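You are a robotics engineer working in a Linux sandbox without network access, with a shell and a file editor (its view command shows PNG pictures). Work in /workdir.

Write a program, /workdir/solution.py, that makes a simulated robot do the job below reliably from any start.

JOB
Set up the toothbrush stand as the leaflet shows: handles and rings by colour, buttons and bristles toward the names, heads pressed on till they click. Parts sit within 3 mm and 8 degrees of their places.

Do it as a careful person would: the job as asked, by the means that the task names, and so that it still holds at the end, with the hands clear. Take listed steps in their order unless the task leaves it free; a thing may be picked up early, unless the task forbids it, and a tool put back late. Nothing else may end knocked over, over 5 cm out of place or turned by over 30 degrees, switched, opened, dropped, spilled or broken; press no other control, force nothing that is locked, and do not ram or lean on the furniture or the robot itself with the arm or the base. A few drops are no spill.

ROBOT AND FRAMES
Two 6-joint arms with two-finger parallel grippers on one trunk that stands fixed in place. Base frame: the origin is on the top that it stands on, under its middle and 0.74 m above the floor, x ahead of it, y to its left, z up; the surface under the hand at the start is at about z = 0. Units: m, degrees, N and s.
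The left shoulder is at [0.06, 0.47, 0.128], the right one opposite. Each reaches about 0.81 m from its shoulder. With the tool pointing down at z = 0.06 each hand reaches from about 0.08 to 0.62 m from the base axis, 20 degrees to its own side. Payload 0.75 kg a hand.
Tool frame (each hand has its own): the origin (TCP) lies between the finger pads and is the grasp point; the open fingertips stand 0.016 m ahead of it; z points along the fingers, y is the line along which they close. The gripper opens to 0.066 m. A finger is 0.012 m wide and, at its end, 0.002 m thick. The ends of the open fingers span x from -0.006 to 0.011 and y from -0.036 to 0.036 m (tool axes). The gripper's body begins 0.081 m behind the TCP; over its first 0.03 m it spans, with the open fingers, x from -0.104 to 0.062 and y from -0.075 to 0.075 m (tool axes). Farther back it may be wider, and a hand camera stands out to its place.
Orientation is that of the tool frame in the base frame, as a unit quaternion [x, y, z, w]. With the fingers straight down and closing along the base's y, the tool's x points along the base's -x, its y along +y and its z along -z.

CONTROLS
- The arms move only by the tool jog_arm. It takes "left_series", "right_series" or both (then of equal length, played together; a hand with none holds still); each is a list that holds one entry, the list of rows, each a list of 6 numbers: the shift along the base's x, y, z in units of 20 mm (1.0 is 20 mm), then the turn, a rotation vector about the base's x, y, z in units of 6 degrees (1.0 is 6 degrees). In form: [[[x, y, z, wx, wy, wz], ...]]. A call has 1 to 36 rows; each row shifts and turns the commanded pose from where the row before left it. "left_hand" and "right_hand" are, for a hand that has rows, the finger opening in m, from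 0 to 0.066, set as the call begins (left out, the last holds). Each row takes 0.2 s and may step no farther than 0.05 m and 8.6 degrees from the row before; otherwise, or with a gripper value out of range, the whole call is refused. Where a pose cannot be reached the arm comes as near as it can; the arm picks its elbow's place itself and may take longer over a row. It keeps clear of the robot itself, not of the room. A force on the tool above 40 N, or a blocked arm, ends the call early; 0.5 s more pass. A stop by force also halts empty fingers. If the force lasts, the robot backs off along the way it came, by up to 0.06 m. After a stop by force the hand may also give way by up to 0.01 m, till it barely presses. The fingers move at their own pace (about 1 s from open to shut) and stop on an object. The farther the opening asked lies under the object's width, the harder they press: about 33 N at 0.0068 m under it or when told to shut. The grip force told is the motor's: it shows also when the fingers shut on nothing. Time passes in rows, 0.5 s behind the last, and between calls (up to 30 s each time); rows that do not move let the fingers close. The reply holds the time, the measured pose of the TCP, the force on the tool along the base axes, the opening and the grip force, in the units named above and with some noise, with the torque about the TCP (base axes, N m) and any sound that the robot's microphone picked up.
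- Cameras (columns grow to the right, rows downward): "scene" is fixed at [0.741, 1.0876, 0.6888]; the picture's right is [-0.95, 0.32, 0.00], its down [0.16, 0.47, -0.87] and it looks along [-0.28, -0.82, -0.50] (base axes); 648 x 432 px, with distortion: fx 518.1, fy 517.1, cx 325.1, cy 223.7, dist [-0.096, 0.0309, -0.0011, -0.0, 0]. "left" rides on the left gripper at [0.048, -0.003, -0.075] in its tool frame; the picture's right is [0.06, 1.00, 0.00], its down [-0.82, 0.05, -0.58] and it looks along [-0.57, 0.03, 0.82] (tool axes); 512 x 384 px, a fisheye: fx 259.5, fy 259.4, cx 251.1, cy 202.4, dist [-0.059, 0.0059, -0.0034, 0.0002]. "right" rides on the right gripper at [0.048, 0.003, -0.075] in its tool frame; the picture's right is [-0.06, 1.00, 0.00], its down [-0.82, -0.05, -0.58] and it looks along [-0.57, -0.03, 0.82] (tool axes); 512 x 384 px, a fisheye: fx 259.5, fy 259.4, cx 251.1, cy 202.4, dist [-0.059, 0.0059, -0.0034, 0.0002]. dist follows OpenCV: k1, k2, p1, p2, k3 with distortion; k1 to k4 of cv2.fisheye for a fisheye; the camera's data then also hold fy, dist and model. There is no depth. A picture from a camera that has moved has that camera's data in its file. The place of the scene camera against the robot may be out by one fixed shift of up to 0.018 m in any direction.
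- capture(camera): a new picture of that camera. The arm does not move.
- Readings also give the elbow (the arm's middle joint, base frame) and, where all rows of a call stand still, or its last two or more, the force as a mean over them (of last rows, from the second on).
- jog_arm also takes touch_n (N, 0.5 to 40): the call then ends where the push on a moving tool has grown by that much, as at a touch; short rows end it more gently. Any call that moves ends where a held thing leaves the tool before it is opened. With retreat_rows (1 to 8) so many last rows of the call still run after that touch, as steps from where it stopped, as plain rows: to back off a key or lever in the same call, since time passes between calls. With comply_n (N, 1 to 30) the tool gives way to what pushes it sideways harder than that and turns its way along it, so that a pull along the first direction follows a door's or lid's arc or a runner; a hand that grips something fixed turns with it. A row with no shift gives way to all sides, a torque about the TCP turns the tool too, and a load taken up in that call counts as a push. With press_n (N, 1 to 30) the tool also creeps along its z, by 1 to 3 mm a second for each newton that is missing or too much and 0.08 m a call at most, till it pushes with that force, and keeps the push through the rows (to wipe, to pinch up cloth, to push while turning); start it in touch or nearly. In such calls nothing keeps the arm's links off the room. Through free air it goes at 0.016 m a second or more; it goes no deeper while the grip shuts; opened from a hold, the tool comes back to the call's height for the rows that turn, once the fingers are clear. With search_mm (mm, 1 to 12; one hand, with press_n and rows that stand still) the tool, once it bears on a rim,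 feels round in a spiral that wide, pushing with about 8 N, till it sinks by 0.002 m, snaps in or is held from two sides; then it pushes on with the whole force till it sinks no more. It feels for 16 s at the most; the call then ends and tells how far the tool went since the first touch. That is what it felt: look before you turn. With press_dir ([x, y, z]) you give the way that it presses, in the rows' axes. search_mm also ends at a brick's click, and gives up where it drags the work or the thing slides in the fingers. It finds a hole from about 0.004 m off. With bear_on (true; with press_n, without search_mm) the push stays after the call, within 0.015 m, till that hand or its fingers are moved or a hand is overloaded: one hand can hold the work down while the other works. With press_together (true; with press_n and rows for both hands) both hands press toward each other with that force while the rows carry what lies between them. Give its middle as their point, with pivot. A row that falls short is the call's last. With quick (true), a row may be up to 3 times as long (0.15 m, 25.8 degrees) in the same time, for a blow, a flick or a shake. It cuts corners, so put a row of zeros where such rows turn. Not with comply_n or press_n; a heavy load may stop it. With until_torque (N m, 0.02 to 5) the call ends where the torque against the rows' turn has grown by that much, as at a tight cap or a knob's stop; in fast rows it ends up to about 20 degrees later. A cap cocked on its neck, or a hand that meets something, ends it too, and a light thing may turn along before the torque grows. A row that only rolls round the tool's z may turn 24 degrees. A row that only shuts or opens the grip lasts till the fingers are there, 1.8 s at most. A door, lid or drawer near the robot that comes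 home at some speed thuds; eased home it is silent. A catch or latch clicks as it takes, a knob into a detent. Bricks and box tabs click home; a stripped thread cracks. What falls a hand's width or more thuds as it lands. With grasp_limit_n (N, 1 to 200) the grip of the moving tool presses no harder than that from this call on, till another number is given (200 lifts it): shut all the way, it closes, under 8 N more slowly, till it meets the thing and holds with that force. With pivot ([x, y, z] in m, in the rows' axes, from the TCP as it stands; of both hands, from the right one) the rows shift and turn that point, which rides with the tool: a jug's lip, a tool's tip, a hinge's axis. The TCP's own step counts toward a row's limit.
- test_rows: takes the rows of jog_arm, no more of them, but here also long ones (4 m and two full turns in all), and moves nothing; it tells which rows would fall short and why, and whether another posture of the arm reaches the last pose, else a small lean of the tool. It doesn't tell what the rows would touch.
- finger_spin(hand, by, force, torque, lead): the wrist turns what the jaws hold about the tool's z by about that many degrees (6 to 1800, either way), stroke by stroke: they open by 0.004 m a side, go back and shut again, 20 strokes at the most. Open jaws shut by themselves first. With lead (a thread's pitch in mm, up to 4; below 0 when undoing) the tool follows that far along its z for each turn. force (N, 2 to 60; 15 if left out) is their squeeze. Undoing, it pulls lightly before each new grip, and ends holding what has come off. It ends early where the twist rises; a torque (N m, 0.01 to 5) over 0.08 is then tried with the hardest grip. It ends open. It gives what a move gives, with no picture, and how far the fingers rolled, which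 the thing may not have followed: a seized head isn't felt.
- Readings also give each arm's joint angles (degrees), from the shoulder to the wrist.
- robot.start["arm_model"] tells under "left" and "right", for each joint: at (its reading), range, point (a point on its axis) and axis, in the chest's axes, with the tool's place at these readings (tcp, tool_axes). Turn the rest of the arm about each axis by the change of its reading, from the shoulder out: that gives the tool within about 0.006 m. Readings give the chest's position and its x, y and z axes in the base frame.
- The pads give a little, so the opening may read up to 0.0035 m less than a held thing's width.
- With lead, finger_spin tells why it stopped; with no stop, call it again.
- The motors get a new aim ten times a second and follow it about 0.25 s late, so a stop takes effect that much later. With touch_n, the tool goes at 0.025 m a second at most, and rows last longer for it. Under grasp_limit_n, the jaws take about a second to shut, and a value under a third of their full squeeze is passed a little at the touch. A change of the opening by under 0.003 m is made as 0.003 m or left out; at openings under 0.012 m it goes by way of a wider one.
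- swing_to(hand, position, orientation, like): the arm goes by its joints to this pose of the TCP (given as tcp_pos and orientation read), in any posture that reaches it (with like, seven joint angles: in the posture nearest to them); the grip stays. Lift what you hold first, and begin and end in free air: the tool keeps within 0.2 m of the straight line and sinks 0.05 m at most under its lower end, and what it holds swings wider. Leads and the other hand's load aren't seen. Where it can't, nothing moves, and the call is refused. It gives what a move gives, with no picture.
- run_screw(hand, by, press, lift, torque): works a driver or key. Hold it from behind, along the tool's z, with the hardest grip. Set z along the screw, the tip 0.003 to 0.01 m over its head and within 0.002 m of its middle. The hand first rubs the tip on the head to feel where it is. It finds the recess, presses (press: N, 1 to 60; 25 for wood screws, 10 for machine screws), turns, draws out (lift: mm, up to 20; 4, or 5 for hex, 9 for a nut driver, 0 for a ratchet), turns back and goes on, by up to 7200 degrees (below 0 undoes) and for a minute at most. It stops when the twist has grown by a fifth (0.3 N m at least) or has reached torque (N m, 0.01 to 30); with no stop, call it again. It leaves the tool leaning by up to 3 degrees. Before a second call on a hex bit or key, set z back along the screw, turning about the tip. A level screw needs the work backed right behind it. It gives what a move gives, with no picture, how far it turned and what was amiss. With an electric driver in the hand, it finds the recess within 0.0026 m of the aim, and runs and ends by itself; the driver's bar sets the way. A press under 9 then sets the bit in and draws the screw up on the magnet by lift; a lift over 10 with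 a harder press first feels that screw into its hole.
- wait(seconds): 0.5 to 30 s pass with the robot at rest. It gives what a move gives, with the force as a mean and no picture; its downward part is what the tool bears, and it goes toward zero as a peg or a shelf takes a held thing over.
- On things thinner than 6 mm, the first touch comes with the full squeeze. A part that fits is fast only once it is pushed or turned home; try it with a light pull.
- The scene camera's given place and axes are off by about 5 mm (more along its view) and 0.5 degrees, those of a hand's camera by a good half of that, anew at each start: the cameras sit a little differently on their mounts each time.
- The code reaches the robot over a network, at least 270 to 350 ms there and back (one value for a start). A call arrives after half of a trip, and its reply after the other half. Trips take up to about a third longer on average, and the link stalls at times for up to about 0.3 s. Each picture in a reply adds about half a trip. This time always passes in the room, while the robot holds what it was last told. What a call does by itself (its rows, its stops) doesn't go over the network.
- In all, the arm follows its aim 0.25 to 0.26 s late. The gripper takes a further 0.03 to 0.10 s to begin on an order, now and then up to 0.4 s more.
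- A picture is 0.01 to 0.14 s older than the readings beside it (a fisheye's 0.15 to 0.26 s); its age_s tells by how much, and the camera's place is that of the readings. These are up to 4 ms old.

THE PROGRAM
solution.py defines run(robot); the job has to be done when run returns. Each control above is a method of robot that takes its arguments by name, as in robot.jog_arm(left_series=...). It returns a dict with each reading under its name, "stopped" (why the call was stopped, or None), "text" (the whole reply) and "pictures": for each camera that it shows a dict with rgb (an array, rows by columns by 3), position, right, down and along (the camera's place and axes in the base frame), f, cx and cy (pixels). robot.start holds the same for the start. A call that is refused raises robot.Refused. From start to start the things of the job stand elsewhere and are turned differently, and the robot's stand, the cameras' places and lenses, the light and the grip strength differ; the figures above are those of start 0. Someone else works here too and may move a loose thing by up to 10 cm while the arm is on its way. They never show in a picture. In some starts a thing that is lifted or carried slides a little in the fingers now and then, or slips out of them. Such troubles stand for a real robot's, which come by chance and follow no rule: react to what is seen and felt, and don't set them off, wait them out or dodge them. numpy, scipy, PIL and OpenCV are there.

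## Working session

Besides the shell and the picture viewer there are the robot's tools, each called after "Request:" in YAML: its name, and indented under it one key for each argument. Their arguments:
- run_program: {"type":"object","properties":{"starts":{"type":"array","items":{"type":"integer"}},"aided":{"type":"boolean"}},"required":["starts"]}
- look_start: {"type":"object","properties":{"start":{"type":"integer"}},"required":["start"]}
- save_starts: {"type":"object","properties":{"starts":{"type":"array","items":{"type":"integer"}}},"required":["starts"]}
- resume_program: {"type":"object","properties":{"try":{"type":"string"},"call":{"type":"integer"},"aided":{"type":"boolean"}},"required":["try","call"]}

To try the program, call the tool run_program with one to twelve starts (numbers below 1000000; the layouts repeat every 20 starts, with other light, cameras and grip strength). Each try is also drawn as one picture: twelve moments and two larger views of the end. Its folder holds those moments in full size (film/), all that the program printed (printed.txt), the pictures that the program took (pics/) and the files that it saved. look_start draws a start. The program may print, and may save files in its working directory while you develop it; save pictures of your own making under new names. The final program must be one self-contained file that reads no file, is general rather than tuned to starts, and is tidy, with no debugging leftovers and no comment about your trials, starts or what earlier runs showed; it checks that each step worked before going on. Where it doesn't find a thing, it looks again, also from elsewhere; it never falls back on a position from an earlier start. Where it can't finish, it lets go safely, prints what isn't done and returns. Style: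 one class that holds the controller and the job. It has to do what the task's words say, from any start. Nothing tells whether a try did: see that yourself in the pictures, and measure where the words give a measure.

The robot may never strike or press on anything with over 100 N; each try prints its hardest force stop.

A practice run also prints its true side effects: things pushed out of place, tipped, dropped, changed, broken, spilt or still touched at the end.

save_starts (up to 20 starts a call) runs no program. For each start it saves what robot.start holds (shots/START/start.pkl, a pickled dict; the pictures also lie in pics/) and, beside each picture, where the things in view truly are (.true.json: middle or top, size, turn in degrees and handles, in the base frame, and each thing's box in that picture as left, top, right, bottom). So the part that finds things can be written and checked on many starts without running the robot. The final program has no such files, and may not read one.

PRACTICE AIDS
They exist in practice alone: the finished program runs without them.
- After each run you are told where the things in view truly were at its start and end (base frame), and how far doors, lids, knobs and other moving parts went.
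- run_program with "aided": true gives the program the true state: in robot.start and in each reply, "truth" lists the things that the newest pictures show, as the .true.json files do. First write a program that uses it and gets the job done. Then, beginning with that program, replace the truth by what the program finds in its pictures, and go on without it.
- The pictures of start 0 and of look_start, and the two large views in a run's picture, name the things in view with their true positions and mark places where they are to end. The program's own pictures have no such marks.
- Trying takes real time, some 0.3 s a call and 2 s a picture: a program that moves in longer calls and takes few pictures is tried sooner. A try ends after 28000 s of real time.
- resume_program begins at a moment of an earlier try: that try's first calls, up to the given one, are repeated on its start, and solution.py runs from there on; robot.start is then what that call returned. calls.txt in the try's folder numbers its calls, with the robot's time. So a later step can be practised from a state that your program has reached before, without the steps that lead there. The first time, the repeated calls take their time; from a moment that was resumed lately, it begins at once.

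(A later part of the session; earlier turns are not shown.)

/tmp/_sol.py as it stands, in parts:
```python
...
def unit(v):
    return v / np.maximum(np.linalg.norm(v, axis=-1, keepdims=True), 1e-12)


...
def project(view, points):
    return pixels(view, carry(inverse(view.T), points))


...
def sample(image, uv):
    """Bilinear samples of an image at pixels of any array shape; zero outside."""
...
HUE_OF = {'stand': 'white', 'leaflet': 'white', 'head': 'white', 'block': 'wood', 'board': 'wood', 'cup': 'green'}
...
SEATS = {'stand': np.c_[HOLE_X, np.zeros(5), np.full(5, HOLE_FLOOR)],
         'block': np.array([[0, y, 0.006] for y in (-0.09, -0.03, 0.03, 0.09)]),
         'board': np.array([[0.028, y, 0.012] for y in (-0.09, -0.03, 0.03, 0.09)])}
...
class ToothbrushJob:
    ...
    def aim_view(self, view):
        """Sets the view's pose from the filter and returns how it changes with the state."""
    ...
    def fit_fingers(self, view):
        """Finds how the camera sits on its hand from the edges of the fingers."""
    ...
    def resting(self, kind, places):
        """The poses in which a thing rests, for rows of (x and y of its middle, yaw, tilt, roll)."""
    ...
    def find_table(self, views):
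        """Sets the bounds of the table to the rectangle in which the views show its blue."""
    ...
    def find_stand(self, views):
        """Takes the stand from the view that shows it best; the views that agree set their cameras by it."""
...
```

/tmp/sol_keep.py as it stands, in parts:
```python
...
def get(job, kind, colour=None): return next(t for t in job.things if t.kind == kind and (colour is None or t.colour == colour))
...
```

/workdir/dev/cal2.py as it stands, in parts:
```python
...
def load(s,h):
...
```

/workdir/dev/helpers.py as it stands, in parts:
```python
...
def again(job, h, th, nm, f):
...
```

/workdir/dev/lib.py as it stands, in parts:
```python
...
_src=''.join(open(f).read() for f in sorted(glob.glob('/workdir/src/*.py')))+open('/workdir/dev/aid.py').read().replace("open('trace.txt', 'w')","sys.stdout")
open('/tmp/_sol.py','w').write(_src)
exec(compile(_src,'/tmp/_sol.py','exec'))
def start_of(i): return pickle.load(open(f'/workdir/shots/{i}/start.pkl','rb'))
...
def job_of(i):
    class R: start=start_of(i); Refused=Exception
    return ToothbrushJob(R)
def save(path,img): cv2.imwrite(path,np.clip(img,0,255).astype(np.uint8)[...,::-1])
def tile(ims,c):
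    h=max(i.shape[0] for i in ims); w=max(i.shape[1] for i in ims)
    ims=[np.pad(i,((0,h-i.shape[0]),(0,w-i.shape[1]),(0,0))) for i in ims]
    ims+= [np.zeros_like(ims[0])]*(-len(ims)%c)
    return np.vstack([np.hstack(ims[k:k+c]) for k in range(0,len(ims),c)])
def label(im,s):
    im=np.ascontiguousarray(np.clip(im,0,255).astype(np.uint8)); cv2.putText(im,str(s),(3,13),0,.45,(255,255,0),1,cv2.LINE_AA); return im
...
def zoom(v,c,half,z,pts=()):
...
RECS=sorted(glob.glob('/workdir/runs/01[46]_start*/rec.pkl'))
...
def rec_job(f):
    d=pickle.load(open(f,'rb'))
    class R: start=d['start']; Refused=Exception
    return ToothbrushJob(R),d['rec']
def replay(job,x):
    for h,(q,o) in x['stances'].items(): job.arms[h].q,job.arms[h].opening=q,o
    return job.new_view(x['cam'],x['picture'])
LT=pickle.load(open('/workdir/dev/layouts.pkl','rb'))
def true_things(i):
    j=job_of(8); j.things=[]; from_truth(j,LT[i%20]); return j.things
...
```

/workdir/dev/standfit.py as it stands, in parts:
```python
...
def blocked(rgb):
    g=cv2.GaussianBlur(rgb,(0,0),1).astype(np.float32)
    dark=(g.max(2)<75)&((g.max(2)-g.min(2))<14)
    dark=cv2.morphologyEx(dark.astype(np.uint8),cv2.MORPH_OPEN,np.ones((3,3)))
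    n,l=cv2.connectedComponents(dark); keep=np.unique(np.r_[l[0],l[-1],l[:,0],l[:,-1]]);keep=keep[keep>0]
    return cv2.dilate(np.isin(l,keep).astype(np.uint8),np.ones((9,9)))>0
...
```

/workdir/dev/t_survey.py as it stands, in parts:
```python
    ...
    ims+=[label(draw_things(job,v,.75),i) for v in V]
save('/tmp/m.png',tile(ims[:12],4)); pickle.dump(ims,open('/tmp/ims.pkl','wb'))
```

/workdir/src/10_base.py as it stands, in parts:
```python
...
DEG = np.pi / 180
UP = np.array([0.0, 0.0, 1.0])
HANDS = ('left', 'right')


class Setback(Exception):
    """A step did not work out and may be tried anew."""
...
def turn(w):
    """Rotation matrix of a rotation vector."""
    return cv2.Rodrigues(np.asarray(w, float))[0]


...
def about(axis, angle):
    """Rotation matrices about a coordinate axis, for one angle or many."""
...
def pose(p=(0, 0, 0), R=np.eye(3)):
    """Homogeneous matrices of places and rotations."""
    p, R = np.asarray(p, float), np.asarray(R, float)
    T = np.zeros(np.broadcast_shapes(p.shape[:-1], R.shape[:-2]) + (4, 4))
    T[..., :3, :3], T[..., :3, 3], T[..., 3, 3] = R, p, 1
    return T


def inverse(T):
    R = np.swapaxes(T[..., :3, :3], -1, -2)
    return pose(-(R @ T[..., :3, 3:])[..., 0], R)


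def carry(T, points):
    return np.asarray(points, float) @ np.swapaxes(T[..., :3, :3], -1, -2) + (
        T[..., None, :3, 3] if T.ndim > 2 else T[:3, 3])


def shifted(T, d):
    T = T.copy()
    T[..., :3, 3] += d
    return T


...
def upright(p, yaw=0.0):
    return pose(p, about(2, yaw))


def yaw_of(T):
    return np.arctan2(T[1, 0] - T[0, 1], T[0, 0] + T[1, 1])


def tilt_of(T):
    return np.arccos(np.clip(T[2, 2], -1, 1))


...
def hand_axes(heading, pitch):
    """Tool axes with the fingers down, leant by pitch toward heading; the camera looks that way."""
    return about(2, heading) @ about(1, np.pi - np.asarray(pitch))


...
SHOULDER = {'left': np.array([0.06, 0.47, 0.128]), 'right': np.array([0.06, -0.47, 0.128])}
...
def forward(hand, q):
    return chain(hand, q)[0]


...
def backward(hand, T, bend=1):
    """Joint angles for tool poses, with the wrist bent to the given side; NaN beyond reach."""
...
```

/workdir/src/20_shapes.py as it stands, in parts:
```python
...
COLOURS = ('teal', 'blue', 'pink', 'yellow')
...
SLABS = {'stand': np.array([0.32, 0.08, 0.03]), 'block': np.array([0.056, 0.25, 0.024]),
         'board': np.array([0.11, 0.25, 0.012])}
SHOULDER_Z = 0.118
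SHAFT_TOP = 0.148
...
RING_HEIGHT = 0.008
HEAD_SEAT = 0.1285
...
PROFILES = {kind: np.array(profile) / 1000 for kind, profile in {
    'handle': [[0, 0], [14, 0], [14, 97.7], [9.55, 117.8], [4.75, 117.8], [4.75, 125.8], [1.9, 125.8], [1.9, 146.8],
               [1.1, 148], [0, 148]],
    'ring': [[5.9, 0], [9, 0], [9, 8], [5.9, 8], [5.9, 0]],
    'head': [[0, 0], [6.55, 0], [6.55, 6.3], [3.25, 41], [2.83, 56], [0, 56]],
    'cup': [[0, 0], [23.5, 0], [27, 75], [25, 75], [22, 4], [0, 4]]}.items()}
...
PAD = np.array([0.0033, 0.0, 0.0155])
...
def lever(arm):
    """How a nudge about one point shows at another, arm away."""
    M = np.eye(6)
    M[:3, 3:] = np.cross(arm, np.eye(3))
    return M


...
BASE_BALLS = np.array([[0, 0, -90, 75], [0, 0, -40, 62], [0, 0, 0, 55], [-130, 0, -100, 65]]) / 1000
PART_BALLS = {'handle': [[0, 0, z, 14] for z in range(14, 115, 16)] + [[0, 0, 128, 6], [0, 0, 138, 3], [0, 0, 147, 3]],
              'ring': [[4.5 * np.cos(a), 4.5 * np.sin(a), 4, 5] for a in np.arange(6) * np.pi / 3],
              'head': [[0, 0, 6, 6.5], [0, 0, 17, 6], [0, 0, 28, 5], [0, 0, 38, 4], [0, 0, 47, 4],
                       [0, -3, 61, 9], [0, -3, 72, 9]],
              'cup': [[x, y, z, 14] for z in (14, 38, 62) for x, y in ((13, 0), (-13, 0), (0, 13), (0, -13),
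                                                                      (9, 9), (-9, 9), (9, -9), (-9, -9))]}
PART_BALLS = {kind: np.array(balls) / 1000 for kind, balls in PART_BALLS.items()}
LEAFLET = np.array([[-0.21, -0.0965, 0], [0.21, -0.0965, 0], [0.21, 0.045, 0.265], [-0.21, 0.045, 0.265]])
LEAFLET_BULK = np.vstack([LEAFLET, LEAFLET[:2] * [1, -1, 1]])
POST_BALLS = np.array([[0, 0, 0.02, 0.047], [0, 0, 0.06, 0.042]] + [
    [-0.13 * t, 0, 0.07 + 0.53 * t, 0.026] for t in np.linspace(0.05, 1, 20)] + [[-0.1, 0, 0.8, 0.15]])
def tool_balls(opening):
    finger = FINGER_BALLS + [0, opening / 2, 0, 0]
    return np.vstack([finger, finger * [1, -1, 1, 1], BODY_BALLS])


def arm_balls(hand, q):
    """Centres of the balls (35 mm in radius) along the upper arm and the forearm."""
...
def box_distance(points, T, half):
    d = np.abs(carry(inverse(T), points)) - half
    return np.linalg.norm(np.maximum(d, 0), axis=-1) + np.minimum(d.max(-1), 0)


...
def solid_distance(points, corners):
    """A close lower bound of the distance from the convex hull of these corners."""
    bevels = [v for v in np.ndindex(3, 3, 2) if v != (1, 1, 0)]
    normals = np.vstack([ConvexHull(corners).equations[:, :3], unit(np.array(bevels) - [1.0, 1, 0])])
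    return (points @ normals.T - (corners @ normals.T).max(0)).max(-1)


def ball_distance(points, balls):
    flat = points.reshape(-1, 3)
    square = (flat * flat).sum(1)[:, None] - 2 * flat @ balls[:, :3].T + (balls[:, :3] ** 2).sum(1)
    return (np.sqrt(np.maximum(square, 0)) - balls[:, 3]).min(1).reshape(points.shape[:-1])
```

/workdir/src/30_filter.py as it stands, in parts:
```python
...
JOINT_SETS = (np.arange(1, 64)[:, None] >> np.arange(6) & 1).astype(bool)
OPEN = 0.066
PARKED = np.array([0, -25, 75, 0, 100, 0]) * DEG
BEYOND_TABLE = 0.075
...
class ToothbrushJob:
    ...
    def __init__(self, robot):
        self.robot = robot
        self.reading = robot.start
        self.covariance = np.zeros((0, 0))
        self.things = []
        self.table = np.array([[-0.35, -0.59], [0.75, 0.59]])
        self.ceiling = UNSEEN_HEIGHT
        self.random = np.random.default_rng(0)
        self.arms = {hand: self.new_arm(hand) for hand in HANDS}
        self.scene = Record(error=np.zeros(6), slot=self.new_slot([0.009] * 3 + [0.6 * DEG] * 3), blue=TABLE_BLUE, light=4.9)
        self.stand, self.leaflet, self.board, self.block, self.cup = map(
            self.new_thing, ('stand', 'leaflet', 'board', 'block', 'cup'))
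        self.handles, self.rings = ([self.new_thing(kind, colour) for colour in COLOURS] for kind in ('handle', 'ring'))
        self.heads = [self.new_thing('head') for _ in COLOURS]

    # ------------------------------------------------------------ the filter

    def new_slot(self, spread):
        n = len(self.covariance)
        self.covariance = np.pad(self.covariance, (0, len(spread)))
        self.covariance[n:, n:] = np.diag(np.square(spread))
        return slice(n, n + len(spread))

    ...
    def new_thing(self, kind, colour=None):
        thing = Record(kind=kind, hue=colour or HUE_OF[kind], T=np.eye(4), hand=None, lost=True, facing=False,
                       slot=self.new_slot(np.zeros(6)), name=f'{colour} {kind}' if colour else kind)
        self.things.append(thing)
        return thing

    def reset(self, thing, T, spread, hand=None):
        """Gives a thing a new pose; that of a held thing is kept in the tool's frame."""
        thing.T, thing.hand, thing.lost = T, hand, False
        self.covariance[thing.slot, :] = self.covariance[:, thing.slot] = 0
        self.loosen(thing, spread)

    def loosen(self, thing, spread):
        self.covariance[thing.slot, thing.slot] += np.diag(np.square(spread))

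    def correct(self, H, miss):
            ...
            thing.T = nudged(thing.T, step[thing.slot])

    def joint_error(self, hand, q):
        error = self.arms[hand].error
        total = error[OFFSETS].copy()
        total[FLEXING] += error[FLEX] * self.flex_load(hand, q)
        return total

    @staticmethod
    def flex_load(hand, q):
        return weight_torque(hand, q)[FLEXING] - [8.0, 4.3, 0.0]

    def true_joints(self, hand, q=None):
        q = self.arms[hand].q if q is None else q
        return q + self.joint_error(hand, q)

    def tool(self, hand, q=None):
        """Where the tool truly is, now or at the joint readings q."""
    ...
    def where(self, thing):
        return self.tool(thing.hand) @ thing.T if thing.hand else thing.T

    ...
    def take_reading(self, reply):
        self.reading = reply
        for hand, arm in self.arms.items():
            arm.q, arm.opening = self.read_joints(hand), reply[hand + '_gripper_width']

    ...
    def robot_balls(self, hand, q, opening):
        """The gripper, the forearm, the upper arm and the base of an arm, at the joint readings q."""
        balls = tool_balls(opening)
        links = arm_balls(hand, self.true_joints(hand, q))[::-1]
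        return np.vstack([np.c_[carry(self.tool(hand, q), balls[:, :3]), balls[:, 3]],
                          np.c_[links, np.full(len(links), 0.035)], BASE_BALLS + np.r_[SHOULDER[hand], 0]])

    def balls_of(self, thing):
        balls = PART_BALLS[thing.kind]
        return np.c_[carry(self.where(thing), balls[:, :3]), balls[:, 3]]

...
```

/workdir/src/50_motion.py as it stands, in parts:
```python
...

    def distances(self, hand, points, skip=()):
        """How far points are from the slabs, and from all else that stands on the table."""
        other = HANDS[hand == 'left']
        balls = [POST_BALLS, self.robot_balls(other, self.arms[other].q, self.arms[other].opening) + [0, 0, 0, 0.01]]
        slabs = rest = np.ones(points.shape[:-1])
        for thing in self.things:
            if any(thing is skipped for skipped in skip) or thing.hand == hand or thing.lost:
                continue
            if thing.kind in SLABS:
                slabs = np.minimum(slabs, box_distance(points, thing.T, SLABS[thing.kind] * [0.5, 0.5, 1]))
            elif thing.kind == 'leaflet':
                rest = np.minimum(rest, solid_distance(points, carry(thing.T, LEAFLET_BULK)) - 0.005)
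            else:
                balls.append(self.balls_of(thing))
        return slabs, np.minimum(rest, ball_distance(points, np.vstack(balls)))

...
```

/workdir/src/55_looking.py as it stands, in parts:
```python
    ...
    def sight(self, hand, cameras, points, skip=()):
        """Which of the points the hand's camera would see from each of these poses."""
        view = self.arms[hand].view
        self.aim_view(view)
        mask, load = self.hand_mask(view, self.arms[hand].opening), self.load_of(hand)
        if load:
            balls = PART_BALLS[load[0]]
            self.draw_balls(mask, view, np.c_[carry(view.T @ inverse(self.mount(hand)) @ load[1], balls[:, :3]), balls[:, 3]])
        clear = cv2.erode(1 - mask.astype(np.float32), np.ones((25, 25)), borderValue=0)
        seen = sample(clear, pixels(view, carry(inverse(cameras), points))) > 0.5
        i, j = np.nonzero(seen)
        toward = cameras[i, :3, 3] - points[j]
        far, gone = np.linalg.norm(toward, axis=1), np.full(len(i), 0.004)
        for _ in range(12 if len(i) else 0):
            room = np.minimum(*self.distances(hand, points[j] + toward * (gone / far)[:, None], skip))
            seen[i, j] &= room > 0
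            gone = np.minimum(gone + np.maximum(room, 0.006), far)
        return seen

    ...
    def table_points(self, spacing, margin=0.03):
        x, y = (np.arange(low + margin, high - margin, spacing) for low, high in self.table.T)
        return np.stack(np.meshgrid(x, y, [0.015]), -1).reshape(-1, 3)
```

```bash
cd /workdir && python3 - <<'E'
import re
def sub(f,a,b,n=1):
    s=open(f).read(); assert s.count(a)>=1,(f,a); open(f,'w').write(s.replace(a,b) if n==0 else s.replace(a,b,n))
f='src/30_filter.py'
sub(f,"""        thing = Record(kind=kind, hue=colour or HUE_OF[kind], T=np.eye(4), hand=None, lost=True, facing=False,
                       slot=self.new_slot(np.zeros(6)), name=f'{colour} {kind}' if colour else kind)
""","""        thing = Record(slot=self.new_slot(np.zeros(6)), name=f'{colour} {kind}' if colour else kind, kind=kind,
                       hue=colour or HUE_OF[kind], T=pose(-UP), hand=None, base=None, lost=True, facing=0,
                       missed=0, holder=None, seat=None, clicked=False)
""")
sub(f,"""        self.heads = [self.new_thing('head') for _ in COLOURS]
""","""        self.heads = [self.new_thing('head') for _ in COLOURS]
        for part, seat in zip(self.handles + [self.cup], SEATS['stand']):
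            part.holder, part.seat = self.stand, seat
        for ring, handle in zip(self.rings, self.handles):
            ring.holder, ring.seat = handle, SHOULDER_Z * UP
        self.views, self.sounds = [], []
""")
sub(f,"""    def reset(self, thing, T, spread, hand=None):
        \"\"\"Gives a thing a new pose; that of a held thing is kept in the tool's frame.\"\"\"
        thing.T, thing.hand, thing.lost = T, hand, False
        self.covariance[thing.slot, :] = self.covariance[:, thing.slot] = 0
        self.loosen(thing, spread)

    def loosen(self, thing, spread):
        self.covariance[thing.slot, thing.slot] += np.diag(np.square(spread))
""","""    def reset(self, thing, T, spread, hand=None, base=None):
        \"\"\"Gives a thing a new pose: in the tool's frame if a hand holds it, tied to its base if it has one.\"\"\"
        thing.T, thing.hand, thing.base, thing.lost, thing.missed = T, hand, base, False, 0
        self.covariance[thing.slot, :] = self.covariance[:, thing.slot] = 0
        if base:
            tie = lever(T[:3, 3] - base.T[:3, 3])
            self.covariance[thing.slot, :] = tie @ self.covariance[base.slot, :]
            self.covariance[:, thing.slot] = self.covariance[:, base.slot] @ tie.T
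        self.loosen(thing, spread)

    def riders(self, thing):
        \"\"\"A thing and all that sits on it.\"\"\"
        return [thing] + [rider for other in self.things if other.base is thing for rider in self.riders(other)]

    def loosen(self, thing, spread):
        \"\"\"Doubts the pose of a thing, and along with it those of its riders.\"\"\"
        ties = np.zeros((len(self.covariance), 6))
        for rider in self.riders(thing):
            ties[rider.slot] = lever(rider.T[:3, 3] - thing.T[:3, 3]) * spread
        self.covariance += ties @ ties.T
""")
sub(f,"""        self.reading = reply
""","""        self.reading = reply
        self.sounds.append(str(reply.get('heard') or ''))
""")
f='src/50_motion.py'
s=open(f).read(); a=s.index("    def distances("); b=s.index("    @staticmethod\n    def ease")
s=s[:a]+'''    def distances(self, hand, points, skip=(), skim=np.inf):
        """How far points are from the table and all on it; a flat top more than skim under a point does not count."""
        other = HANDS[hand == 'left']
        balls = [POST_BALLS, self.robot_balls(other, self.arms[other].q, self.arms[other].opening) + [0, 0, 0, 0.01]]
        height = points[..., 2]
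        room = np.where(height > skim, 1, height)
        for thing in self.things:
            if thing in skip or thing.hand == hand:
                continue
            if thing.kind in SLABS:
                size = SLABS[thing.kind]
                room = np.minimum(room, np.where(height - size[2] > skim, 1, box_distance(points, thing.T, size * [0.5, 0.5, 1])))
            elif thing.kind == 'leaflet':
                room = np.minimum(room, solid_distance(points, carry(thing.T, LEAFLET_BULK)) - 0.005)
            if thing.kind in PART_BALLS or thing.kind == 'board':
                balls.append(self.balls_of(thing))
        return np.minimum(room, ball_distance(points, np.vstack(balls)))

    def clearance(self, hand, q, opening, load=None, skip=(), grasping=False):
        """The least distance from the arm in postures q to anything else.

        load is (kind, pose in the tool's frame) of what it carries. When grasping, the fingertips
        may skim the table and the slabs.
        """
        q = np.atleast_2d(q)
        balls = tool_balls(opening)
        if load:
            balls = np.vstack([balls, np.c_[carry(load[1], PART_BALLS[load[0]][:, :3]), PART_BALLS[load[0]][:, 3]]])
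        tool, links = carry(forward(hand, q), balls[:, :3]), arm_balls(hand, q)
        points = np.concatenate([tool, links], 1)
        radii = np.r_[balls[:, 3], np.full(links.shape[1], 0.035)]
        skim = np.where(grasping & (radii < 0.007), radii - 0.002, np.inf)
        from_base = np.linalg.norm(points[..., :2] - SHOULDER[hand][:2], axis=-1)
        ends = np.minimum(points[..., 1] - self.table[0, 1], self.table[1, 1] - points[..., 1]) + BEYOND_TABLE
        unseen = np.where((from_base > 0.15) & (self.ceiling > 0), points[..., 2] - self.ceiling, 1)
        room = np.min([self.distances(hand, points, skip, skim), ends, unseen], 0)
        upper_arm = np.linalg.norm(tool[:, :, None] - links[:, None, :5], axis=-1).min(-1) - 0.035
        plate = np.hypot(np.maximum(from_base[:, :len(balls)] - 0.105, 0), np.maximum(tool[..., 2] - 0.012, 0))
        base = ball_distance(tool - SHOULDER[hand], BASE_BALLS)
        room[:, :len(balls)] = np.min([room[:, :len(balls)], upper_arm, plate, base], 0)
        return np.nan_to_num((room - radii).min(1), nan=-1)

'''+s[b:]
open(f,'w').write(s)
sub('src/55_looking.py',"np.minimum(*self.distances(hand, points[j] + toward * (gone / far)[:, None], skip))","self.distances(hand, points[j] + toward * (gone / far)[:, None], skip)")
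sub(f.replace('50_motion','30_filter'),"""        balls = PART_BALLS[thing.kind]
        return""","""        balls = PART_BALLS.get(thing.kind, PEG_BALLS)
        return""")
sub('src/20_shapes.py',"LEAFLET = np.array","PEG_BALLS = np.array([[0.028, y, z, 0.003] for y in (-0.09, -0.03, 0.03, 0.09) for z in (0.018, 0.025)])\nLEAFLET = np.array")
E
cat > src/27_grips.py <<'E'


# ---------------------------------------------------------------- ways to hold the parts

# For each grip: its height on the part, the width there, the step of its headings round the part,
# its pitches against the part's axis, and what speaks against it.
GRIPS = {'handle': [(0.088, 0.028, 15, range(-60, 91, 15), 0)],
         'ring': [(0.004, 0.018, 15, range(-50, 61, 10), 0)],
         'head': [(0.066, 0.011, 180, range(-60, 81, 10), 0), (0.03, 0.0086, 15, (-60, -45, -30, 30, 45, 60, 75), 0.7)],
         'cup': [(0.058, 0.052, 15, range(-60, 76, 15), 0)]}
OPENING = {'handle': 0.040, 'ring': 0.030, 'head': 0.030, 'cup': OPEN}
SQUEEZE = {'handle': 200, 'ring': 200, 'head': 200, 'cup': 12}
BEST_PITCH = {'handle': 15 * DEG, 'ring': 5 * DEG, 'head': 10 * DEG, 'cup': 15 * DEG}
# How far over its seat a part first has to fit, and how far it may slide when pushed lightly.
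ENTRY = {'handle': 0.020, 'ring': 0.008, 'head': SHAFT_TOP - HEAD_SEAT, 'cup': 0.020}
PLAY = {'handle': 0.0005, 'ring': 0.0012, 'head': 0.0018, 'cup': 0.001}
HOVER = 0.045
SPINS = upright(np.zeros(3), np.arange(0, 360, 15) * DEG)
RING_FLIPPED = pose(RING_HEIGHT * UP, about(0, np.pi))


def lowest(kind, T):
    """The height of a round part's lowest point."""
    radius, z = PROFILES[kind].T
    return T[2, 3] + (z * T[2, 2] - radius * np.sin(tilt_of(T))).min()


def grasps(kind, T):
    """Tool poses in the frame of a part that rests at T, with their widths and what speaks against them."""
    rows, lying = [], tilt_of(T) > 15 * DEG
    for height, width, step, pitches, against in GRIPS[kind]:
        headings = np.arctan2(T[2, 1], T[2, 0]) + np.array([0, np.pi]) if lying else np.arange(90, 450, step) * DEG
        rows += [(height, width, heading, pitch * DEG, against) for heading in headings for pitch in pitches
                 if not (lying and step == 180)]
    height, width, heading, pitch, against = np.array(rows).T
    R = hand_axes(heading, pitch)
    depth = 0.004 + 0.005 * np.abs(np.sin(pitch)) * (kind != 'ring')
    tools = T @ pose(height[:, None] * UP - R @ PAD + depth[:, None] * R[..., 2], R)
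    tips = carry(tools, PAD + np.array([[-0.005, 0, 0], [0.005, 0, 0]]))[..., 2].min(1)
    tools = shifted(tools, np.maximum(lowest(kind, T) + 0.001 - tips, 0)[:, None] * UP)
    return inverse(T) @ tools, width, against + 0.3 * np.abs(pitch - BEST_PITCH[kind]) + 0.25 * (pitch < 0) * (kind != 'ring')
E
python3 - <<'E'
s=open('/workdir/src/30_filter.py').read()
s=s.replace("OPEN = 0.066\n",""); open('/workdir/src/30_filter.py','w').write(s)
s=open('/workdir/src/10_base.py').read()
s=s.replace("HANDS = ('left', 'right')\n","HANDS = ('left', 'right')\nOPEN = 0.066\n"); open('/workdir/src/10_base.py','w').write(s)
E
cat > src/60_planning.py <<'E'

    # ------------------------------------------------------------ choosing the hand, the grip and the way

    def goal(self, part):
        """The pose in which a part sits in its place; buttons and bristles face as the stand does."""
        T = part.holder.T @ pose(part.seat)
        return T @ upright((0, 0, 0), yaw_of(self.stand.T) - yaw_of(T))

    def offset(self, part):
        """Where a part is against its goal: aside, above, its lean and its turn."""
        T = inverse(self.goal(part)) @ self.where(part)
        return np.hypot(T[0, 3], T[1, 3]), T[2, 3], tilt_of(T), yaw_of(T) * (part.kind in FACED)

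    def engaged(self, part):
        """Whether a part is in its hole or on its shaft."""
        aside, above, lean, _ = self.offset(part)
        return aside < 0.004 and above < ENTRY[part.kind] - 0.004 and lean < 12 * DEG

    def merit(self, hand, part, tools):
        """How well a hand can work on a part at these tool poses: up to 1.5, and -9 where it cannot."""
        flat = tools.reshape(-1, 4, 4)
        q, above = backward(hand, flat), backward(hand, shifted(flat, HOVER * UP))
        ease = np.minimum(self.ease(q), self.ease(above)) + 3 * DEG * (part.hand == hand)
        skip = [part] + (self.riders(part.holder) if part.holder.kind == 'handle' else [])
        merit = np.full(len(flat), -9.0)
        reached = np.flatnonzero((ease > 0) & (np.abs(q - above).max(1) < 35 * DEG))
        for chosen in np.array_split(reached, len(reached) // 400 + 1) if len(reached) else ():
            room = self.clearance(hand, np.vstack([q[chosen], above[chosen]]), OPENING[part.kind], skip=skip, grasping=True)
            room = room.reshape(2, -1).min(0)
            merit[chosen] = np.where(room > 0.001, np.minimum(room / 0.015, 1) + np.minimum(ease[chosen] / (24 * DEG), 0.5), -9)
        return merit.reshape(tools.shape[:-2])

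    def goal_merit(self, hand, part, G):
        """For each grasp: the merit of bringing the part to its goal with it, and that goal."""
        goals = self.goal(part) @ SPINS[:1 if part.kind in FACED else None]
        merit = self.merit(hand, part, goals[:, None] @ G)
        return merit.max(0), goals[merit.argmax(0)]

    def spots(self, part, hand, n):
        """Free places on the table where a hand may put a part down for a new grip."""
        points = self.table_points(0.015, 0.07)
        reach = [np.linalg.norm(points - SHOULDER[one], axis=1) for one in HANDS]
        points = points[(reach[HANDS.index(hand)] < 0.72) & (np.min(reach, 0) > 0.22)]
        points = points[self.distances(hand, points, [part], 0) > 0.045]
        nearness = np.exp(-np.linalg.norm(points - self.goal(part)[:3, 3], axis=1) / 0.15)
        points = points[self.random.choice(len(points), n, p=nearness / nearness.sum())]
        return upright(points * [1, 1, 0], self.random.uniform(-np.pi, np.pi, n))

    def onward_merit(self, part, spots):
        """For each spot: the merit of the best way to bring the part from there to its goal."""
        G, _, against = grasps(part.kind, np.eye(4))
        best = np.full(len(spots), -9.0)
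        for hand in HANDS:
            there = self.goal_merit(hand, part, G)[0]
            chosen = np.argsort(against - there + self.random.uniform(0, 0.4, len(G)))[:40]
            merit = np.minimum(self.merit(hand, part, spots[:, None] @ G[chosen]), there[chosen]) - against[chosen]
            best = np.maximum(best, merit.max(1))
        return best

    def starts(self, part):
        """The ways in which a part may be held, hand by hand."""
        if part.hand:
            return [Record(hand=part.hand, T=part.T, G=inverse(part.T)[None], width=[None], against=np.zeros(1), merit=np.ones(1))]
        found = []
        for T in [part.T] + [part.T @ RING_FLIPPED] * int(part.kind == 'ring' and tilt_of(part.T) > 70 * DEG):
            G, width, against = grasps(part.kind, T)
            for hand in HANDS:
                merit = self.merit(hand, part, T @ G)
                ok = merit > 0
                if ok.any():
                    found.append(Record(hand=hand, T=T, G=G[ok], width=width[ok], against=against[ok], merit=merit[ok]))
        return found

    def plan(self, part, whim=0.0):
        """The best next move of a part: to its goal, or to a spot from which another grip gets it there.

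        whim adds chance to the choice, so that what has failed is not simply done again.
        """
        plans = []

        def offer(start, i, worth, target, final):
            plans.append(Record(worth=worth, hand=start.hand, T=start.T, G=start.G[i], width=start.width[i], target=target, final=final))

        starts = self.starts(part)
        for start in starts if part.facing or part.kind not in FACED else ():
            merit, goals = self.goal_merit(start.hand, part, start.G)
            worth = np.minimum(merit, start.merit) - start.against + whim * self.random.random(len(merit))
            offer(start, worth.argmax(), worth.max(), goals[worth.argmax()], True)
        for start in starts * 3:
            if any(plan.worth > (0 if part.hand else 0.3) for plan in plans if plan.final or start is starts[0]):
                break
            chosen = np.argsort(start.against - start.merit + self.random.uniform(0, 0.4 + whim, len(start.G)))[:30]
            spots = self.spots(part, start.hand, 9000 // (len(chosen) + 4))
            worth = np.minimum(self.merit(start.hand, part, spots[:, None] @ start.G[chosen]), start.merit[chosen]) - start.against[chosen]
            kept = np.argsort(-np.minimum(worth.max(1), 0.9) + self.random.uniform(0, 0.3, len(spots)))[:120]
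            total = np.minimum(worth[kept].max(1), np.maximum(self.onward_merit(part, spots[kept]), -2))
            best = kept[total.argmax()]
            offer(start, chosen[worth[best].argmax()], total.max() - 0.4, spots[best], False)
        best = max(plans, key=lambda plan: plan.worth, default=None)
        if not best or best.worth < -3:
            raise Setback(f'no way to handle the {part.name}')
        return best
E
sed -i "s/^HOVER = 0.045/HOVER = 0.045\nFACED = ('handle', 'head')/" src/27_grips.py
cat > dev/t_plan.py <<'E'
exec(open('/workdir/dev/lib.py').read())
def true_job(i):
    job=job_of(i); job.ceiling=0; job.table=np.array([[-.1,-.59],[.72,.59]])
    for h in HANDS: job.arms[h].q=PARKED.copy()
    free=list(job.things)
    for o in true_things(i):
        t=next(t for t in free if t.name==o.name); free.remove(t); job.reset(t,o.T,np.zeros(6)); t.facing=2
        if t.kind=='ring':
            r=[x for x in LT[i] if x['name'].startswith(t.hue+' marker')][0]
            if 5<r['tilt']<170: t.T=job.resting('ring',np.array([[*r['centre'][:2],r['yaw']*DEG,r['tilt']*DEG,0]]))[0]
    return job
def desc(part,p):
    z=p.G[:3,2]; pitch=np.arccos(-z[2])*(-1 if p.G[2,0]>0 else 1)
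    return '%s%s%d%s(%.2f)'%(p.hand[0].upper(),'' if p.final else '>',round(pitch/DEG),'c'*(p.width==.0086),p.worth)
if __name__=='__main__':
  for i in map(int,sys.argv[1:]):
    job=true_job(i); t0=time.time(); out=[]
    near=min(HANDS,key=lambda h:np.linalg.norm(SHOULDER[h]-job.stand.T[:3,3]))
    order=sorted(range(4),key=lambda k:-np.linalg.norm(job.goal(job.handles[k])[:3,3]-SHOULDER[near]))
    for k,hd in zip(order,job.heads): hd.holder,hd.seat=job.handles[k],HEAD_SEAT*UP
    for part in [job.handles[k] for k in order]+[job.rings[k] for k in order]+job.heads+[job.cup]:
        s=part.kind[0]+':'
        for n in range(4):
            try: p=job.plan(part)
            except Setback: s+='NONE'; break
            s+=desc(part,p); part.T=p.target
            if p.final: break
        job.reset(part,job.goal(part),np.zeros(6),base=part.holder); out.append(s)
    print(i,'%.0fs'%(time.time()-t0),*out,flush=True)
E
(python3 dev/t_plan.py 0 1 2 3 4 5 6 7 8 9 > /tmp/p1.txt 2>&1 &  OMP_NUM_THREADS=1 python3 dev/t_plan.py 10 11 12 13 14 15 16 17 18 19 > /tmp/p2.txt 2>&1; wait); cat /tmp/p1.txt /tmp/p2.txt
```

```text
Traceback (most recent call last):
  File "/workdir/dev/t_plan.py", line 26, in <module>
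    s+=desc(part,p); part.T=p.target
       ~~~~^^^^^^^^
  File "/workdir/dev/t_plan.py", line 14, in desc
    return '%s%s%d%s(%.2f)'%(p.hand[0].upper(),'' if p.final else '>',round(pitch/DEG),'c'*(p.width==.0086),p.worth)
                                                                                       ~~~^^~~~~~~~~~~~~~~~
TypeError: can't multiply sequence by non-int of type 'numpy.bool'
Traceback (most recent call last):
  File "/workdir/dev/t_plan.py", line 26, in <module>
    s+=desc(part,p); part.T=p.target
       ~~~~^^^^^^^^
  File "/workdir/dev/t_plan.py", line 14, in desc
    return '%s%s%d%s(%.2f)'%(p.hand[0].upper(),'' if p.final else '>',round(pitch/DEG),'c'*(p.width==.0086),p.worth)
                                                                                       ~~~^^~~~~~~~~~~~~~~~
TypeError: can't multiply sequence by non-int of type 'numpy.bool'
```

```bash
cd /workdir && sed -i "s/'c'\*(p.width==.0086)/'c'*int(p.width==.0086)/" dev/t_plan.py && sed -i "s#open('/tmp/_sol.py','w').write(_src)#_f='/tmp/_sol%d.py'%(hash(_src)%1000*0+os.getpid()%4); open(_f,'w').write(_src)#; s#exec(compile(_src,'/tmp/_sol.py','exec'))#exec(compile(_src,_f,'exec'))#" dev/lib.py && export OMP_NUM_THREADS=1 OPENBLAS_NUM_THREADS=1; (python3 dev/t_plan.py 0 1 2 3 4 5 6 7 8 9 > /tmp/p1.txt 2>&1 &  python3 dev/t_plan.py 10 11 12 13 14 15 16 17 18 19 > /tmp/p2.txt 2>&1; wait); cat /tmp/p1.txt /tmp/p2.txt
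```

```text
0 15s h:R45(1.05) h:R15(1.50) h:R15(1.50) h:R15(1.50) r:L40(1.32) r:L50(1.10) r:L60(0.76) r:L>20(1.02)R10(1.47) h:L>10(0.89)R50(1.29) h:L>10(1.05)R20(1.45) h:L>10(1.10)R10(1.50) h:L>10(1.10)R10(1.50) c:L30(1.42)
1 4s h:L15(1.05) h:L15(1.50) h:L15(1.50) h:L15(1.50) r:R10(1.47) r:L-10(1.42) r:R0(1.47) r:R-10(1.33) h:R10(1.50) h:R10(1.50) h:R10(1.46) h:R40(0.73) c:L60(0.84)
2 9s h:R0(1.14) h:R15(1.50) h:R15(1.50) h:R30(1.42) r:L10(1.47) r:L10(1.47) r:L20(1.42) r:NONE h:L0(1.39) h:L40(0.72) h:L>30(1.00)R20(1.45) h:L>10(1.10)R10(1.50) c:L15(1.50)
3 5s h:L0(1.42) h:L15(1.50) h:L0(1.42) h:R45(1.34) r:R0(1.47) r:R0(1.47) r:R0(1.47) r:R0(1.47) h:R40(1.30) h:R10(1.30) h:R10(1.50) h:R10(1.50) c:R15(1.50)
4 11s h:R0(1.42) h:R30(1.42) h:R15(1.50) h:R0(1.42) r:L0(1.47) r:L0(1.47) r:NONE r:L30(1.37) h:L10(1.50) h:L>10(1.10)R10(1.50) h:L>30(1.00)R10(1.50) h:L>20(1.05)R10(1.47) c:L15(1.50)
5 4s h:R60(1.07) h:R30(0.84) h:R30(1.42) h:R30(1.42) r:L>30(0.92)R40(1.32) r:L60(0.74) r:L30(1.33) r:L20(1.42) h:L60c(0.41) h:L45c(0.61) h:L30c(0.35) h:L30c(0.70) c:L15(1.50)
6 8s h:R15(1.07) h:R0(1.22) h:R15(1.50) h:R15(1.50) r:L0(1.47) r:L-20(1.37) r:L0(1.47) r:L-20(1.37) h:L10(1.50) h:L10(1.50) h:L40(1.34) h:L80(1.04) c:L>15(1.10)R15(1.50)
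7 9s h:L0(1.42) h:L15(1.50) h:L0(1.42) h:L15(1.50) r:R0(1.47) r:R0(1.36) r:R20(1.42) r:L20(1.42) h:R20(1.45) h:R40(1.14) h:R>10(1.10)L10(1.50) h:R>10(1.10)L10(1.50) c:R15(1.50)
8 8s h:L0(1.42) h:L15(1.50) h:L15(1.50) h:L45(1.20) r:L10(1.47) r:R10(1.47) r:R0(1.47) r:R0(1.47) h:R>30(1.00)L20(1.45) h:R40(1.02) h:R10(1.50) h:R10(1.50) c:R15(1.50)
9 15s h:R60(1.12) h:R15(1.50) h:R15(1.50) h:R15(1.50) r:L30(1.37) r:L40(1.32) r:L50(0.52) r:L>50(0.78)R10(1.47) h:L30c(0.67) h:L>40(0.64)R20(1.45) h:L>30(1.00)R10(1.50) h:L>20(1.05)R10(1.50) c:L15(1.50)
10 3s h:R0(1.42) h:R0(1.22) h:R30(1.10) h:R30(1.10) r:L40(1.32) r:L30(1.33) r:L20(1.42) r:L10(1.47) h:L45c(0.32) h:L40(1.17) h:L30(1.40) h:L20(1.45) c:L15(1.50)
11 7s h:L0(1.42) h:L15(1.50) h:L15(1.50) h:L0(1.42) r:R20(1.42) r:L10(1.47) r:R0(1.47) r:R0(1.47) h:R>30(1.00)L10(1.50) h:R50(0.92) h:R0(1.39) h:R10(1.50) c:R15(1.50)
12 16s h:L0(1.42) h:L15(1.50) h:L15(1.50) h:L15(1.50) r:R10(1.47) r:R10(1.47) r:L30(1.37) r:L10(1.43) h:R20(1.45) h:R>10(1.10)L10(1.50) h:R>10(1.10)L10(1.50) h:R>10(1.10)L10(1.50) c:R15(1.50)
13 12s h:R15(1.18) h:R15(1.50) h:R15(1.50) h:R15(1.50) r:L40(1.32) r:L50(1.00) r:R50(1.12) r:L>10(1.07)R10(1.47) h:L45c(0.60) h:L>30(1.00)R20(1.45) h:L>10(1.09)R10(1.50) h:L>20(1.01)R10(1.50) c:L30(1.42)
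14 11s h:R0(1.42) h:R15(1.50) h:R15(1.50) h:R15(1.50) r:L30(1.37) r:L40(1.24) r:R40(1.32) r:L>10(1.07)R10(1.47) h:L40(1.26) h:L>10(1.10)R10(1.50) h:L>10(1.10)R10(1.50) h:R45c(0.40) c:L30(1.42)
15 6s h:L0(1.42) h:R45(1.30) h:L15(1.50) h:R45(1.34) r:R-10(1.41) r:NONE r:R-10(1.42) r:R10(1.47) h:R>30(1.00)L10(1.50) h:R0(0.70) h:R10(1.50) h:R10(1.50) c:R15(1.50)
16 4s h:L0(1.42) h:R45(1.34) h:L15(1.46) h:R45(1.34) r:R10(1.47) r:R0(1.47) r:R0(1.47) r:R0(1.47) h:R50(1.10) h:R40(1.02) h:R10(1.50) h:R10(1.50) c:R15(1.50)
17 10s h:R75(1.19) h:R15(1.50) h:R15(1.50) h:R15(1.50) r:L20(1.42) r:L30(1.37) r:L40(1.13) r:L50(0.68) h:L40(1.21) h:L>20(1.01)R20(1.41) h:L>20(0.80)R60(1.20) h:L>10(1.05)R20(1.45) c:L15(1.50)
18 16s h:R75(1.19) h:R15(1.50) h:R15(1.50) h:R15(1.50) r:L30(1.37) r:L50(0.42) r:L50(0.80) r:L>10(1.07)R0(1.47) h:L>10(0.89)L50(1.29) h:L>10(0.89)R50(1.29) h:L>10(1.00)R30(1.40) h:L>10(1.10)R10(1.50) c:L30(1.42)
19 12s h:R0(1.40) h:R15(1.50) h:R15(1.50) h:R15(1.50) r:L40(1.31) r:L50(1.09) r:R30(1.37) r:L>30(0.97)R30(1.37) h:L45c(0.60) h:L>10(1.10)R10(1.50) h:L>10(1.10)R10(1.50) h:L>10(1.10)R10(1.50) c:L30(1.42)
```

```bash
cd /workdir && export OMP_NUM_THREADS=1 && cat > /tmp/a.py <<'E'
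__name__='x'
exec(open('/workdir/dev/t_plan.py').read())
for i,c in ((2,'teal'),(4,'blue'),(15,'blue'),(5,'blue')):
    job=true_job(i); r=[t for t in job.rings if t.hue==c][0]
    print(i,[x for x in LT[i] if x['name'].startswith(c+' marker')][0])
    print(r.T.round(3), 'board local',carry(inverse(job.board.T),carry(r.T,.004*UP)).round(3))
    print([(t.name,round(np.linalg.norm((t.T-r.T)[:2,3]),3)) for t in job.things if np.linalg.norm((t.T-r.T)[:2,3])<.1])
    G,w,a=grasps('ring',r.T)
    for h in HANDS:
        q=backward(h,r.T@G); ok=job.ease(q)>0
        if ok.any(): print(h,(job.clearance(h,q[ok],.03,skip=[r],grasping=True)*1e3).round(0))
E
python3 /tmp/a.py
```

```text
2 {'name': 'teal marker ring', 'centre': [0.12, 0.241, 0.008], 'size': [0.018, 0.018, 0.008], 'yaw': 13.0, 'tilt': 90, 'foot_top_z': [-0.003, 0.02], 'box': [408, 318, 418, 331]}
[[ 0.    -0.225  0.974  0.116]
 [ 0.     0.974  0.225  0.24 ]
 [-1.     0.     0.     0.009]
 [ 0.     0.     0.     1.   ]] board local [-0.066 -0.024  0.009]
[('board', np.float64(0.069)), ('teal ring', np.float64(0.0)), ('yellow ring', np.float64(0.056)), ('head', np.float64(0.095))]
left [  -8.   -8.  -16.  -37.  -41. -140. -124. -105.  -84.  -60.  -35.  -33.  -30.  -24.]
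4 {'name': 'blue marker ring', 'centre': [-0.042, 0.288, 0.008], 'size': [0.018, 0.018, 0.008], 'yaw': 81.0, 'tilt': 90, 'foot_top_z': [-0.003, 0.02], 'box': [541, 324, 553, 333]}
[[ 0.    -0.988  0.156 -0.043]
 [ 0.     0.156  0.988  0.284]
 [-1.     0.     0.     0.009]
 [ 0.     0.     0.     1.   ]] board local [-0.012  0.135  0.009]
[('blue ring', np.float64(0.0)), ('head', np.float64(0.064))]
left [ -54. -105.  -84.  -13.]
15 {'name': 'blue marker ring', 'centre': [0.26, -0.219, 0.008], 'size': [0.018, 0.018, 0.008], 'yaw': 9.0, 'tilt': 90, 'foot_top_z': [-0.003, 0.02], 'box': [438, 212, 443, 219]}
[[ 0.    -0.156  0.988  0.256]
 [ 0.     0.988  0.156 -0.22 ]
 [-1.     0.     0.     0.009]
 [ 0.     0.     0.     1.   ]] board local [-0.065  0.109  0.009]
[('blue ring', np.float64(0.0)), ('yellow ring', np.float64(0.054)), ('head', np.float64(0.093))]
right [ -9. -33. -64. -92. -97. -69. -53. -59. -41.]
5 {'name': 'blue marker ring', 'centre': [0.307, 0.158, 0.009], 'size': [0.018, 0.018, 0.008], 'yaw': -131.0, 'tilt': 53, 'foot_top_z': [-0.003, 0.021], 'box': [296, 192, 304, 199]}
[[-0.395  0.755 -0.524  0.309]
 [-0.454 -0.656 -0.603  0.16 ]
 [-0.799  0.     0.602  0.007]
 [ 0.     0.     0.     1.   ]] board local [-0.059  0.131  0.01 ]
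[('blue ring', np.float64(0.0)), ('yellow ring', np.float64(0.078)), ('head', np.float64(0.092))]
left [  11.   11.   -1.  -15.  -30.  -44.  -61.  -85.  -95. -100. -111.  -98.  -89.  -65.  -48.  -61.  -45.  -28.  -10.    9.   11.]
right [ -29.  -30.  -44.  -61.  -85.  -96. -102. -111.  -99.  -89.  -65.  -48.  -61.  -45.  -42.]
```

```bash
cd /workdir && export OMP_NUM_THREADS=1 && cat > /tmp/a.py <<'E'
exec(open('/workdir/dev/lib.py').read())
ims=[]
for i,c in ((22,'teal'),(24,'blue'),(35,'blue'),(25,'blue')):
    f=[f for f in RECS if f'start{i}/' in f][0]; job,rec=rec_job(f); V=[]
    for x in rec:
        v=replay(job,x); V.append(v)
        if v.name!='scene': job.fit_fingers(v)
        else: job.find_table([v])
    job.find_stand(V[2:]); job.find_table(V[2:])
    p=np.array([x for x in LT[i%20] if x['name'].startswith(c+' marker')][0]['centre'])
    for v in V: job.aim_view(v)
    S=sorted([v for v in V if sample(1-v.blocked.astype(np.float32),project(v,p[None]))[0]>.5],key=lambda v:np.linalg.norm(v.T[:3,3]-p)/v.focal[0])[:4]
    row=[label(zoom(v,project(v,p),(22,18),7),'%d %s'%(i,v.name)) for v in S]; ims+=row+[np.zeros_like(row[0])]*(4-len(row))
save('/tmp/m.png',tile(ims,4))
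E
python3 /tmp/a.py && echo ok
```

```text
ok
```

View /tmp/m.png

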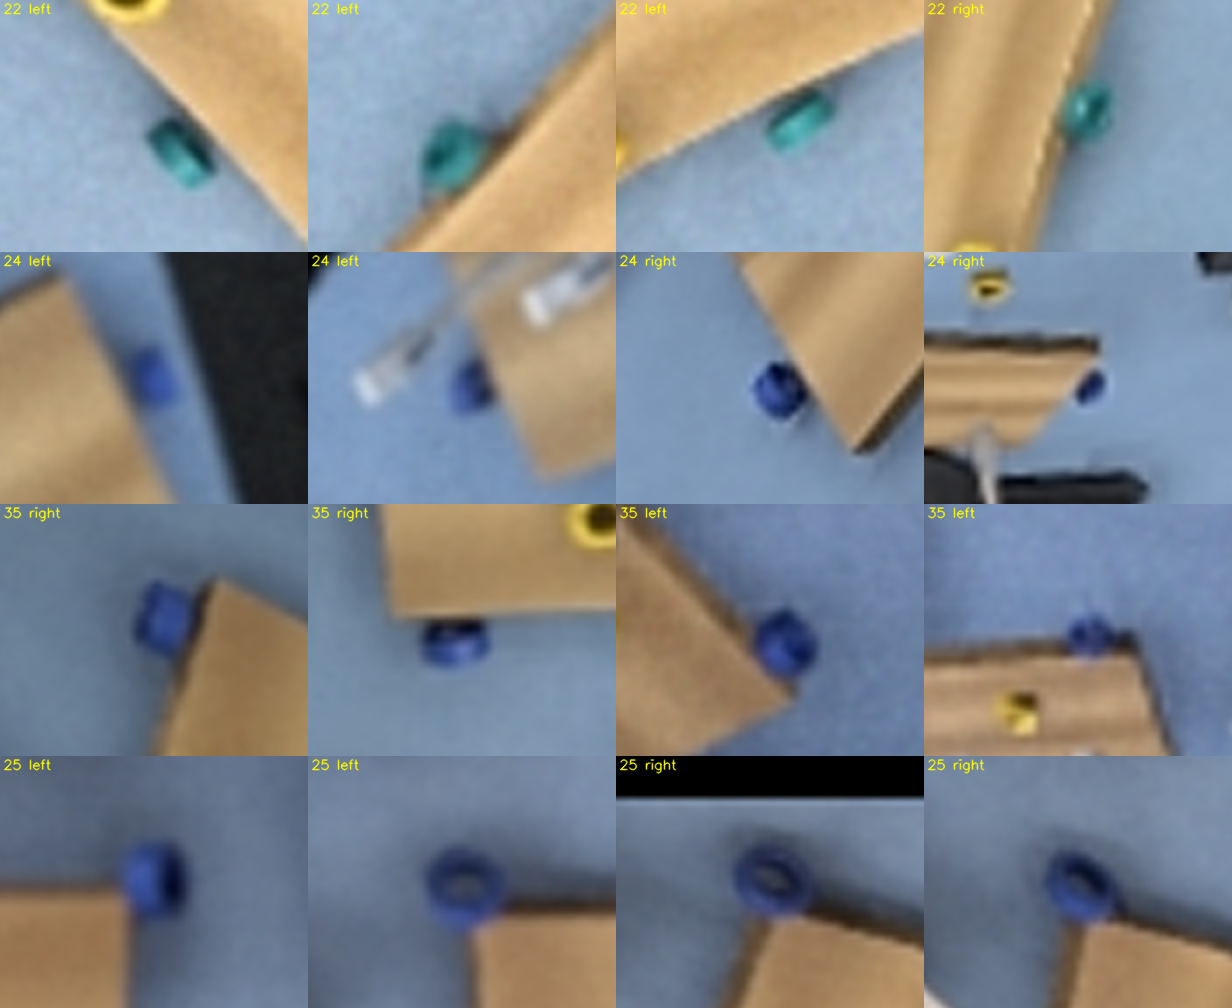

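```bash
cd /workdir && cat > dev/sub.py <<'E'
def sub(f,a,b):
    f=f if f.startswith('/') else '/workdir/'+f
    s=open(f).read(); assert s.count(a)==1,(f,s.count(a),a); open(f,'w').write(s.replace(a,b))
def between(f,a,b,new):
    f='/workdir/'+f; s=open(f).read(); i=s.index(a); j=s.index(b,i+1) if b else len(s); open(f,'w').write(s[:i]+new+s[j:])
E
python3 - <<'E'
exec(open('/workdir/dev/sub.py').read())
sub('src/27_grips.py',"range(-50, 61, 10), 0)]","range(-90, 91, 10), 0)]")
open('/workdir/src/27_grips.py','a').write('''

def leaning(kind, G):
    """How a part leans as it is put on the table with grasps G: a ring falls flat from there by itself."""
    fingers = G[:, :3, 2]
    lean = np.clip(np.arccos(-fingers[:, 2:].clip(-1, 1)) - 45 * DEG, 0, 45 * DEG) * (kind == 'ring')
    R = Rotation.from_rotvec(lean * unit(np.cross(UP, fingers))).as_matrix()
    return pose((0.009 * np.sin(lean) + 0.004 * np.cos(lean)) * UP - 0.004 * R[..., 2], R)
''')
sub('src/60_planning.py',"""            worth = np.minimum(self.merit(start.hand, part, spots[:, None] @ start.G[chosen]), start.merit[chosen]) - start.against[chosen]
""","""            targets = spots[:, None] @ leaning(part.kind, start.G[chosen])
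            worth = np.minimum(self.merit(start.hand, part, targets @ start.G[chosen]), start.merit[chosen]) - start.against[chosen]
""")
sub('src/60_planning.py',"total.max() - 0.4, spots[best], False)","total.max() - 0.4, targets[best, worth[best].argmax()], False)")
sub('dev/t_plan.py',"r['yaw']*DEG,r['tilt']*DEG,0]]))[0]","{2:yaw_of(job.board.T),4:yaw_of(job.board.T)+np.pi/2,15:yaw_of(job.board.T),5:yaw_of(job.board.T)+2.2}[i],r['tilt']*DEG,0]]))[0]")
sub('dev/t_plan.py',"s+=desc(part,p); part.T=p.target","s+=desc(part,p); part.T=upright(p.target[:3,3]*[1,1,0],yaw_of(p.target))")
E
export OMP_NUM_THREADS=1 OPENBLAS_NUM_THREADS=1; python3 dev/t_plan.py 2 4 5 15
```

```text
2 9s h:R0(1.14) h:R15(1.50) h:R15(1.50) h:R30(1.42) r:L10(1.47) r:L10(1.47) r:L20(1.42) r:NONE h:L0(1.39) h:L40(0.72) h:L>30(1.00)R20(1.45) h:L>10(1.10)R10(1.50) c:L15(1.50)
4 12s h:R0(1.42) h:R30(1.42) h:R15(1.50) h:R0(1.42) r:L0(1.47) r:L0(1.47) r:NONE r:L30(1.37) h:L10(1.50) h:L>10(1.10)R10(1.50) h:L>30(1.00)R10(1.50) h:L>20(1.05)R10(1.47) c:L15(1.50)
5 5s h:R60(1.07) h:R30(0.84) h:R30(1.42) h:R30(1.42) r:L>30(0.92)R40(1.32) r:NONE r:L30(1.33) r:L20(1.42) h:L60c(0.41) h:L45c(0.61) h:L30c(0.35) h:L30c(0.70) c:L15(1.50)
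15 6s h:L0(1.42) h:R45(1.30) h:L15(1.50) h:R45(1.34) r:R-10(1.41) r:NONE r:R-10(1.42) r:R10(1.47) h:R>30(1.00)L10(1.50) h:R0(0.70) h:R10(1.50) h:R10(1.50) c:R15(1.50)
```

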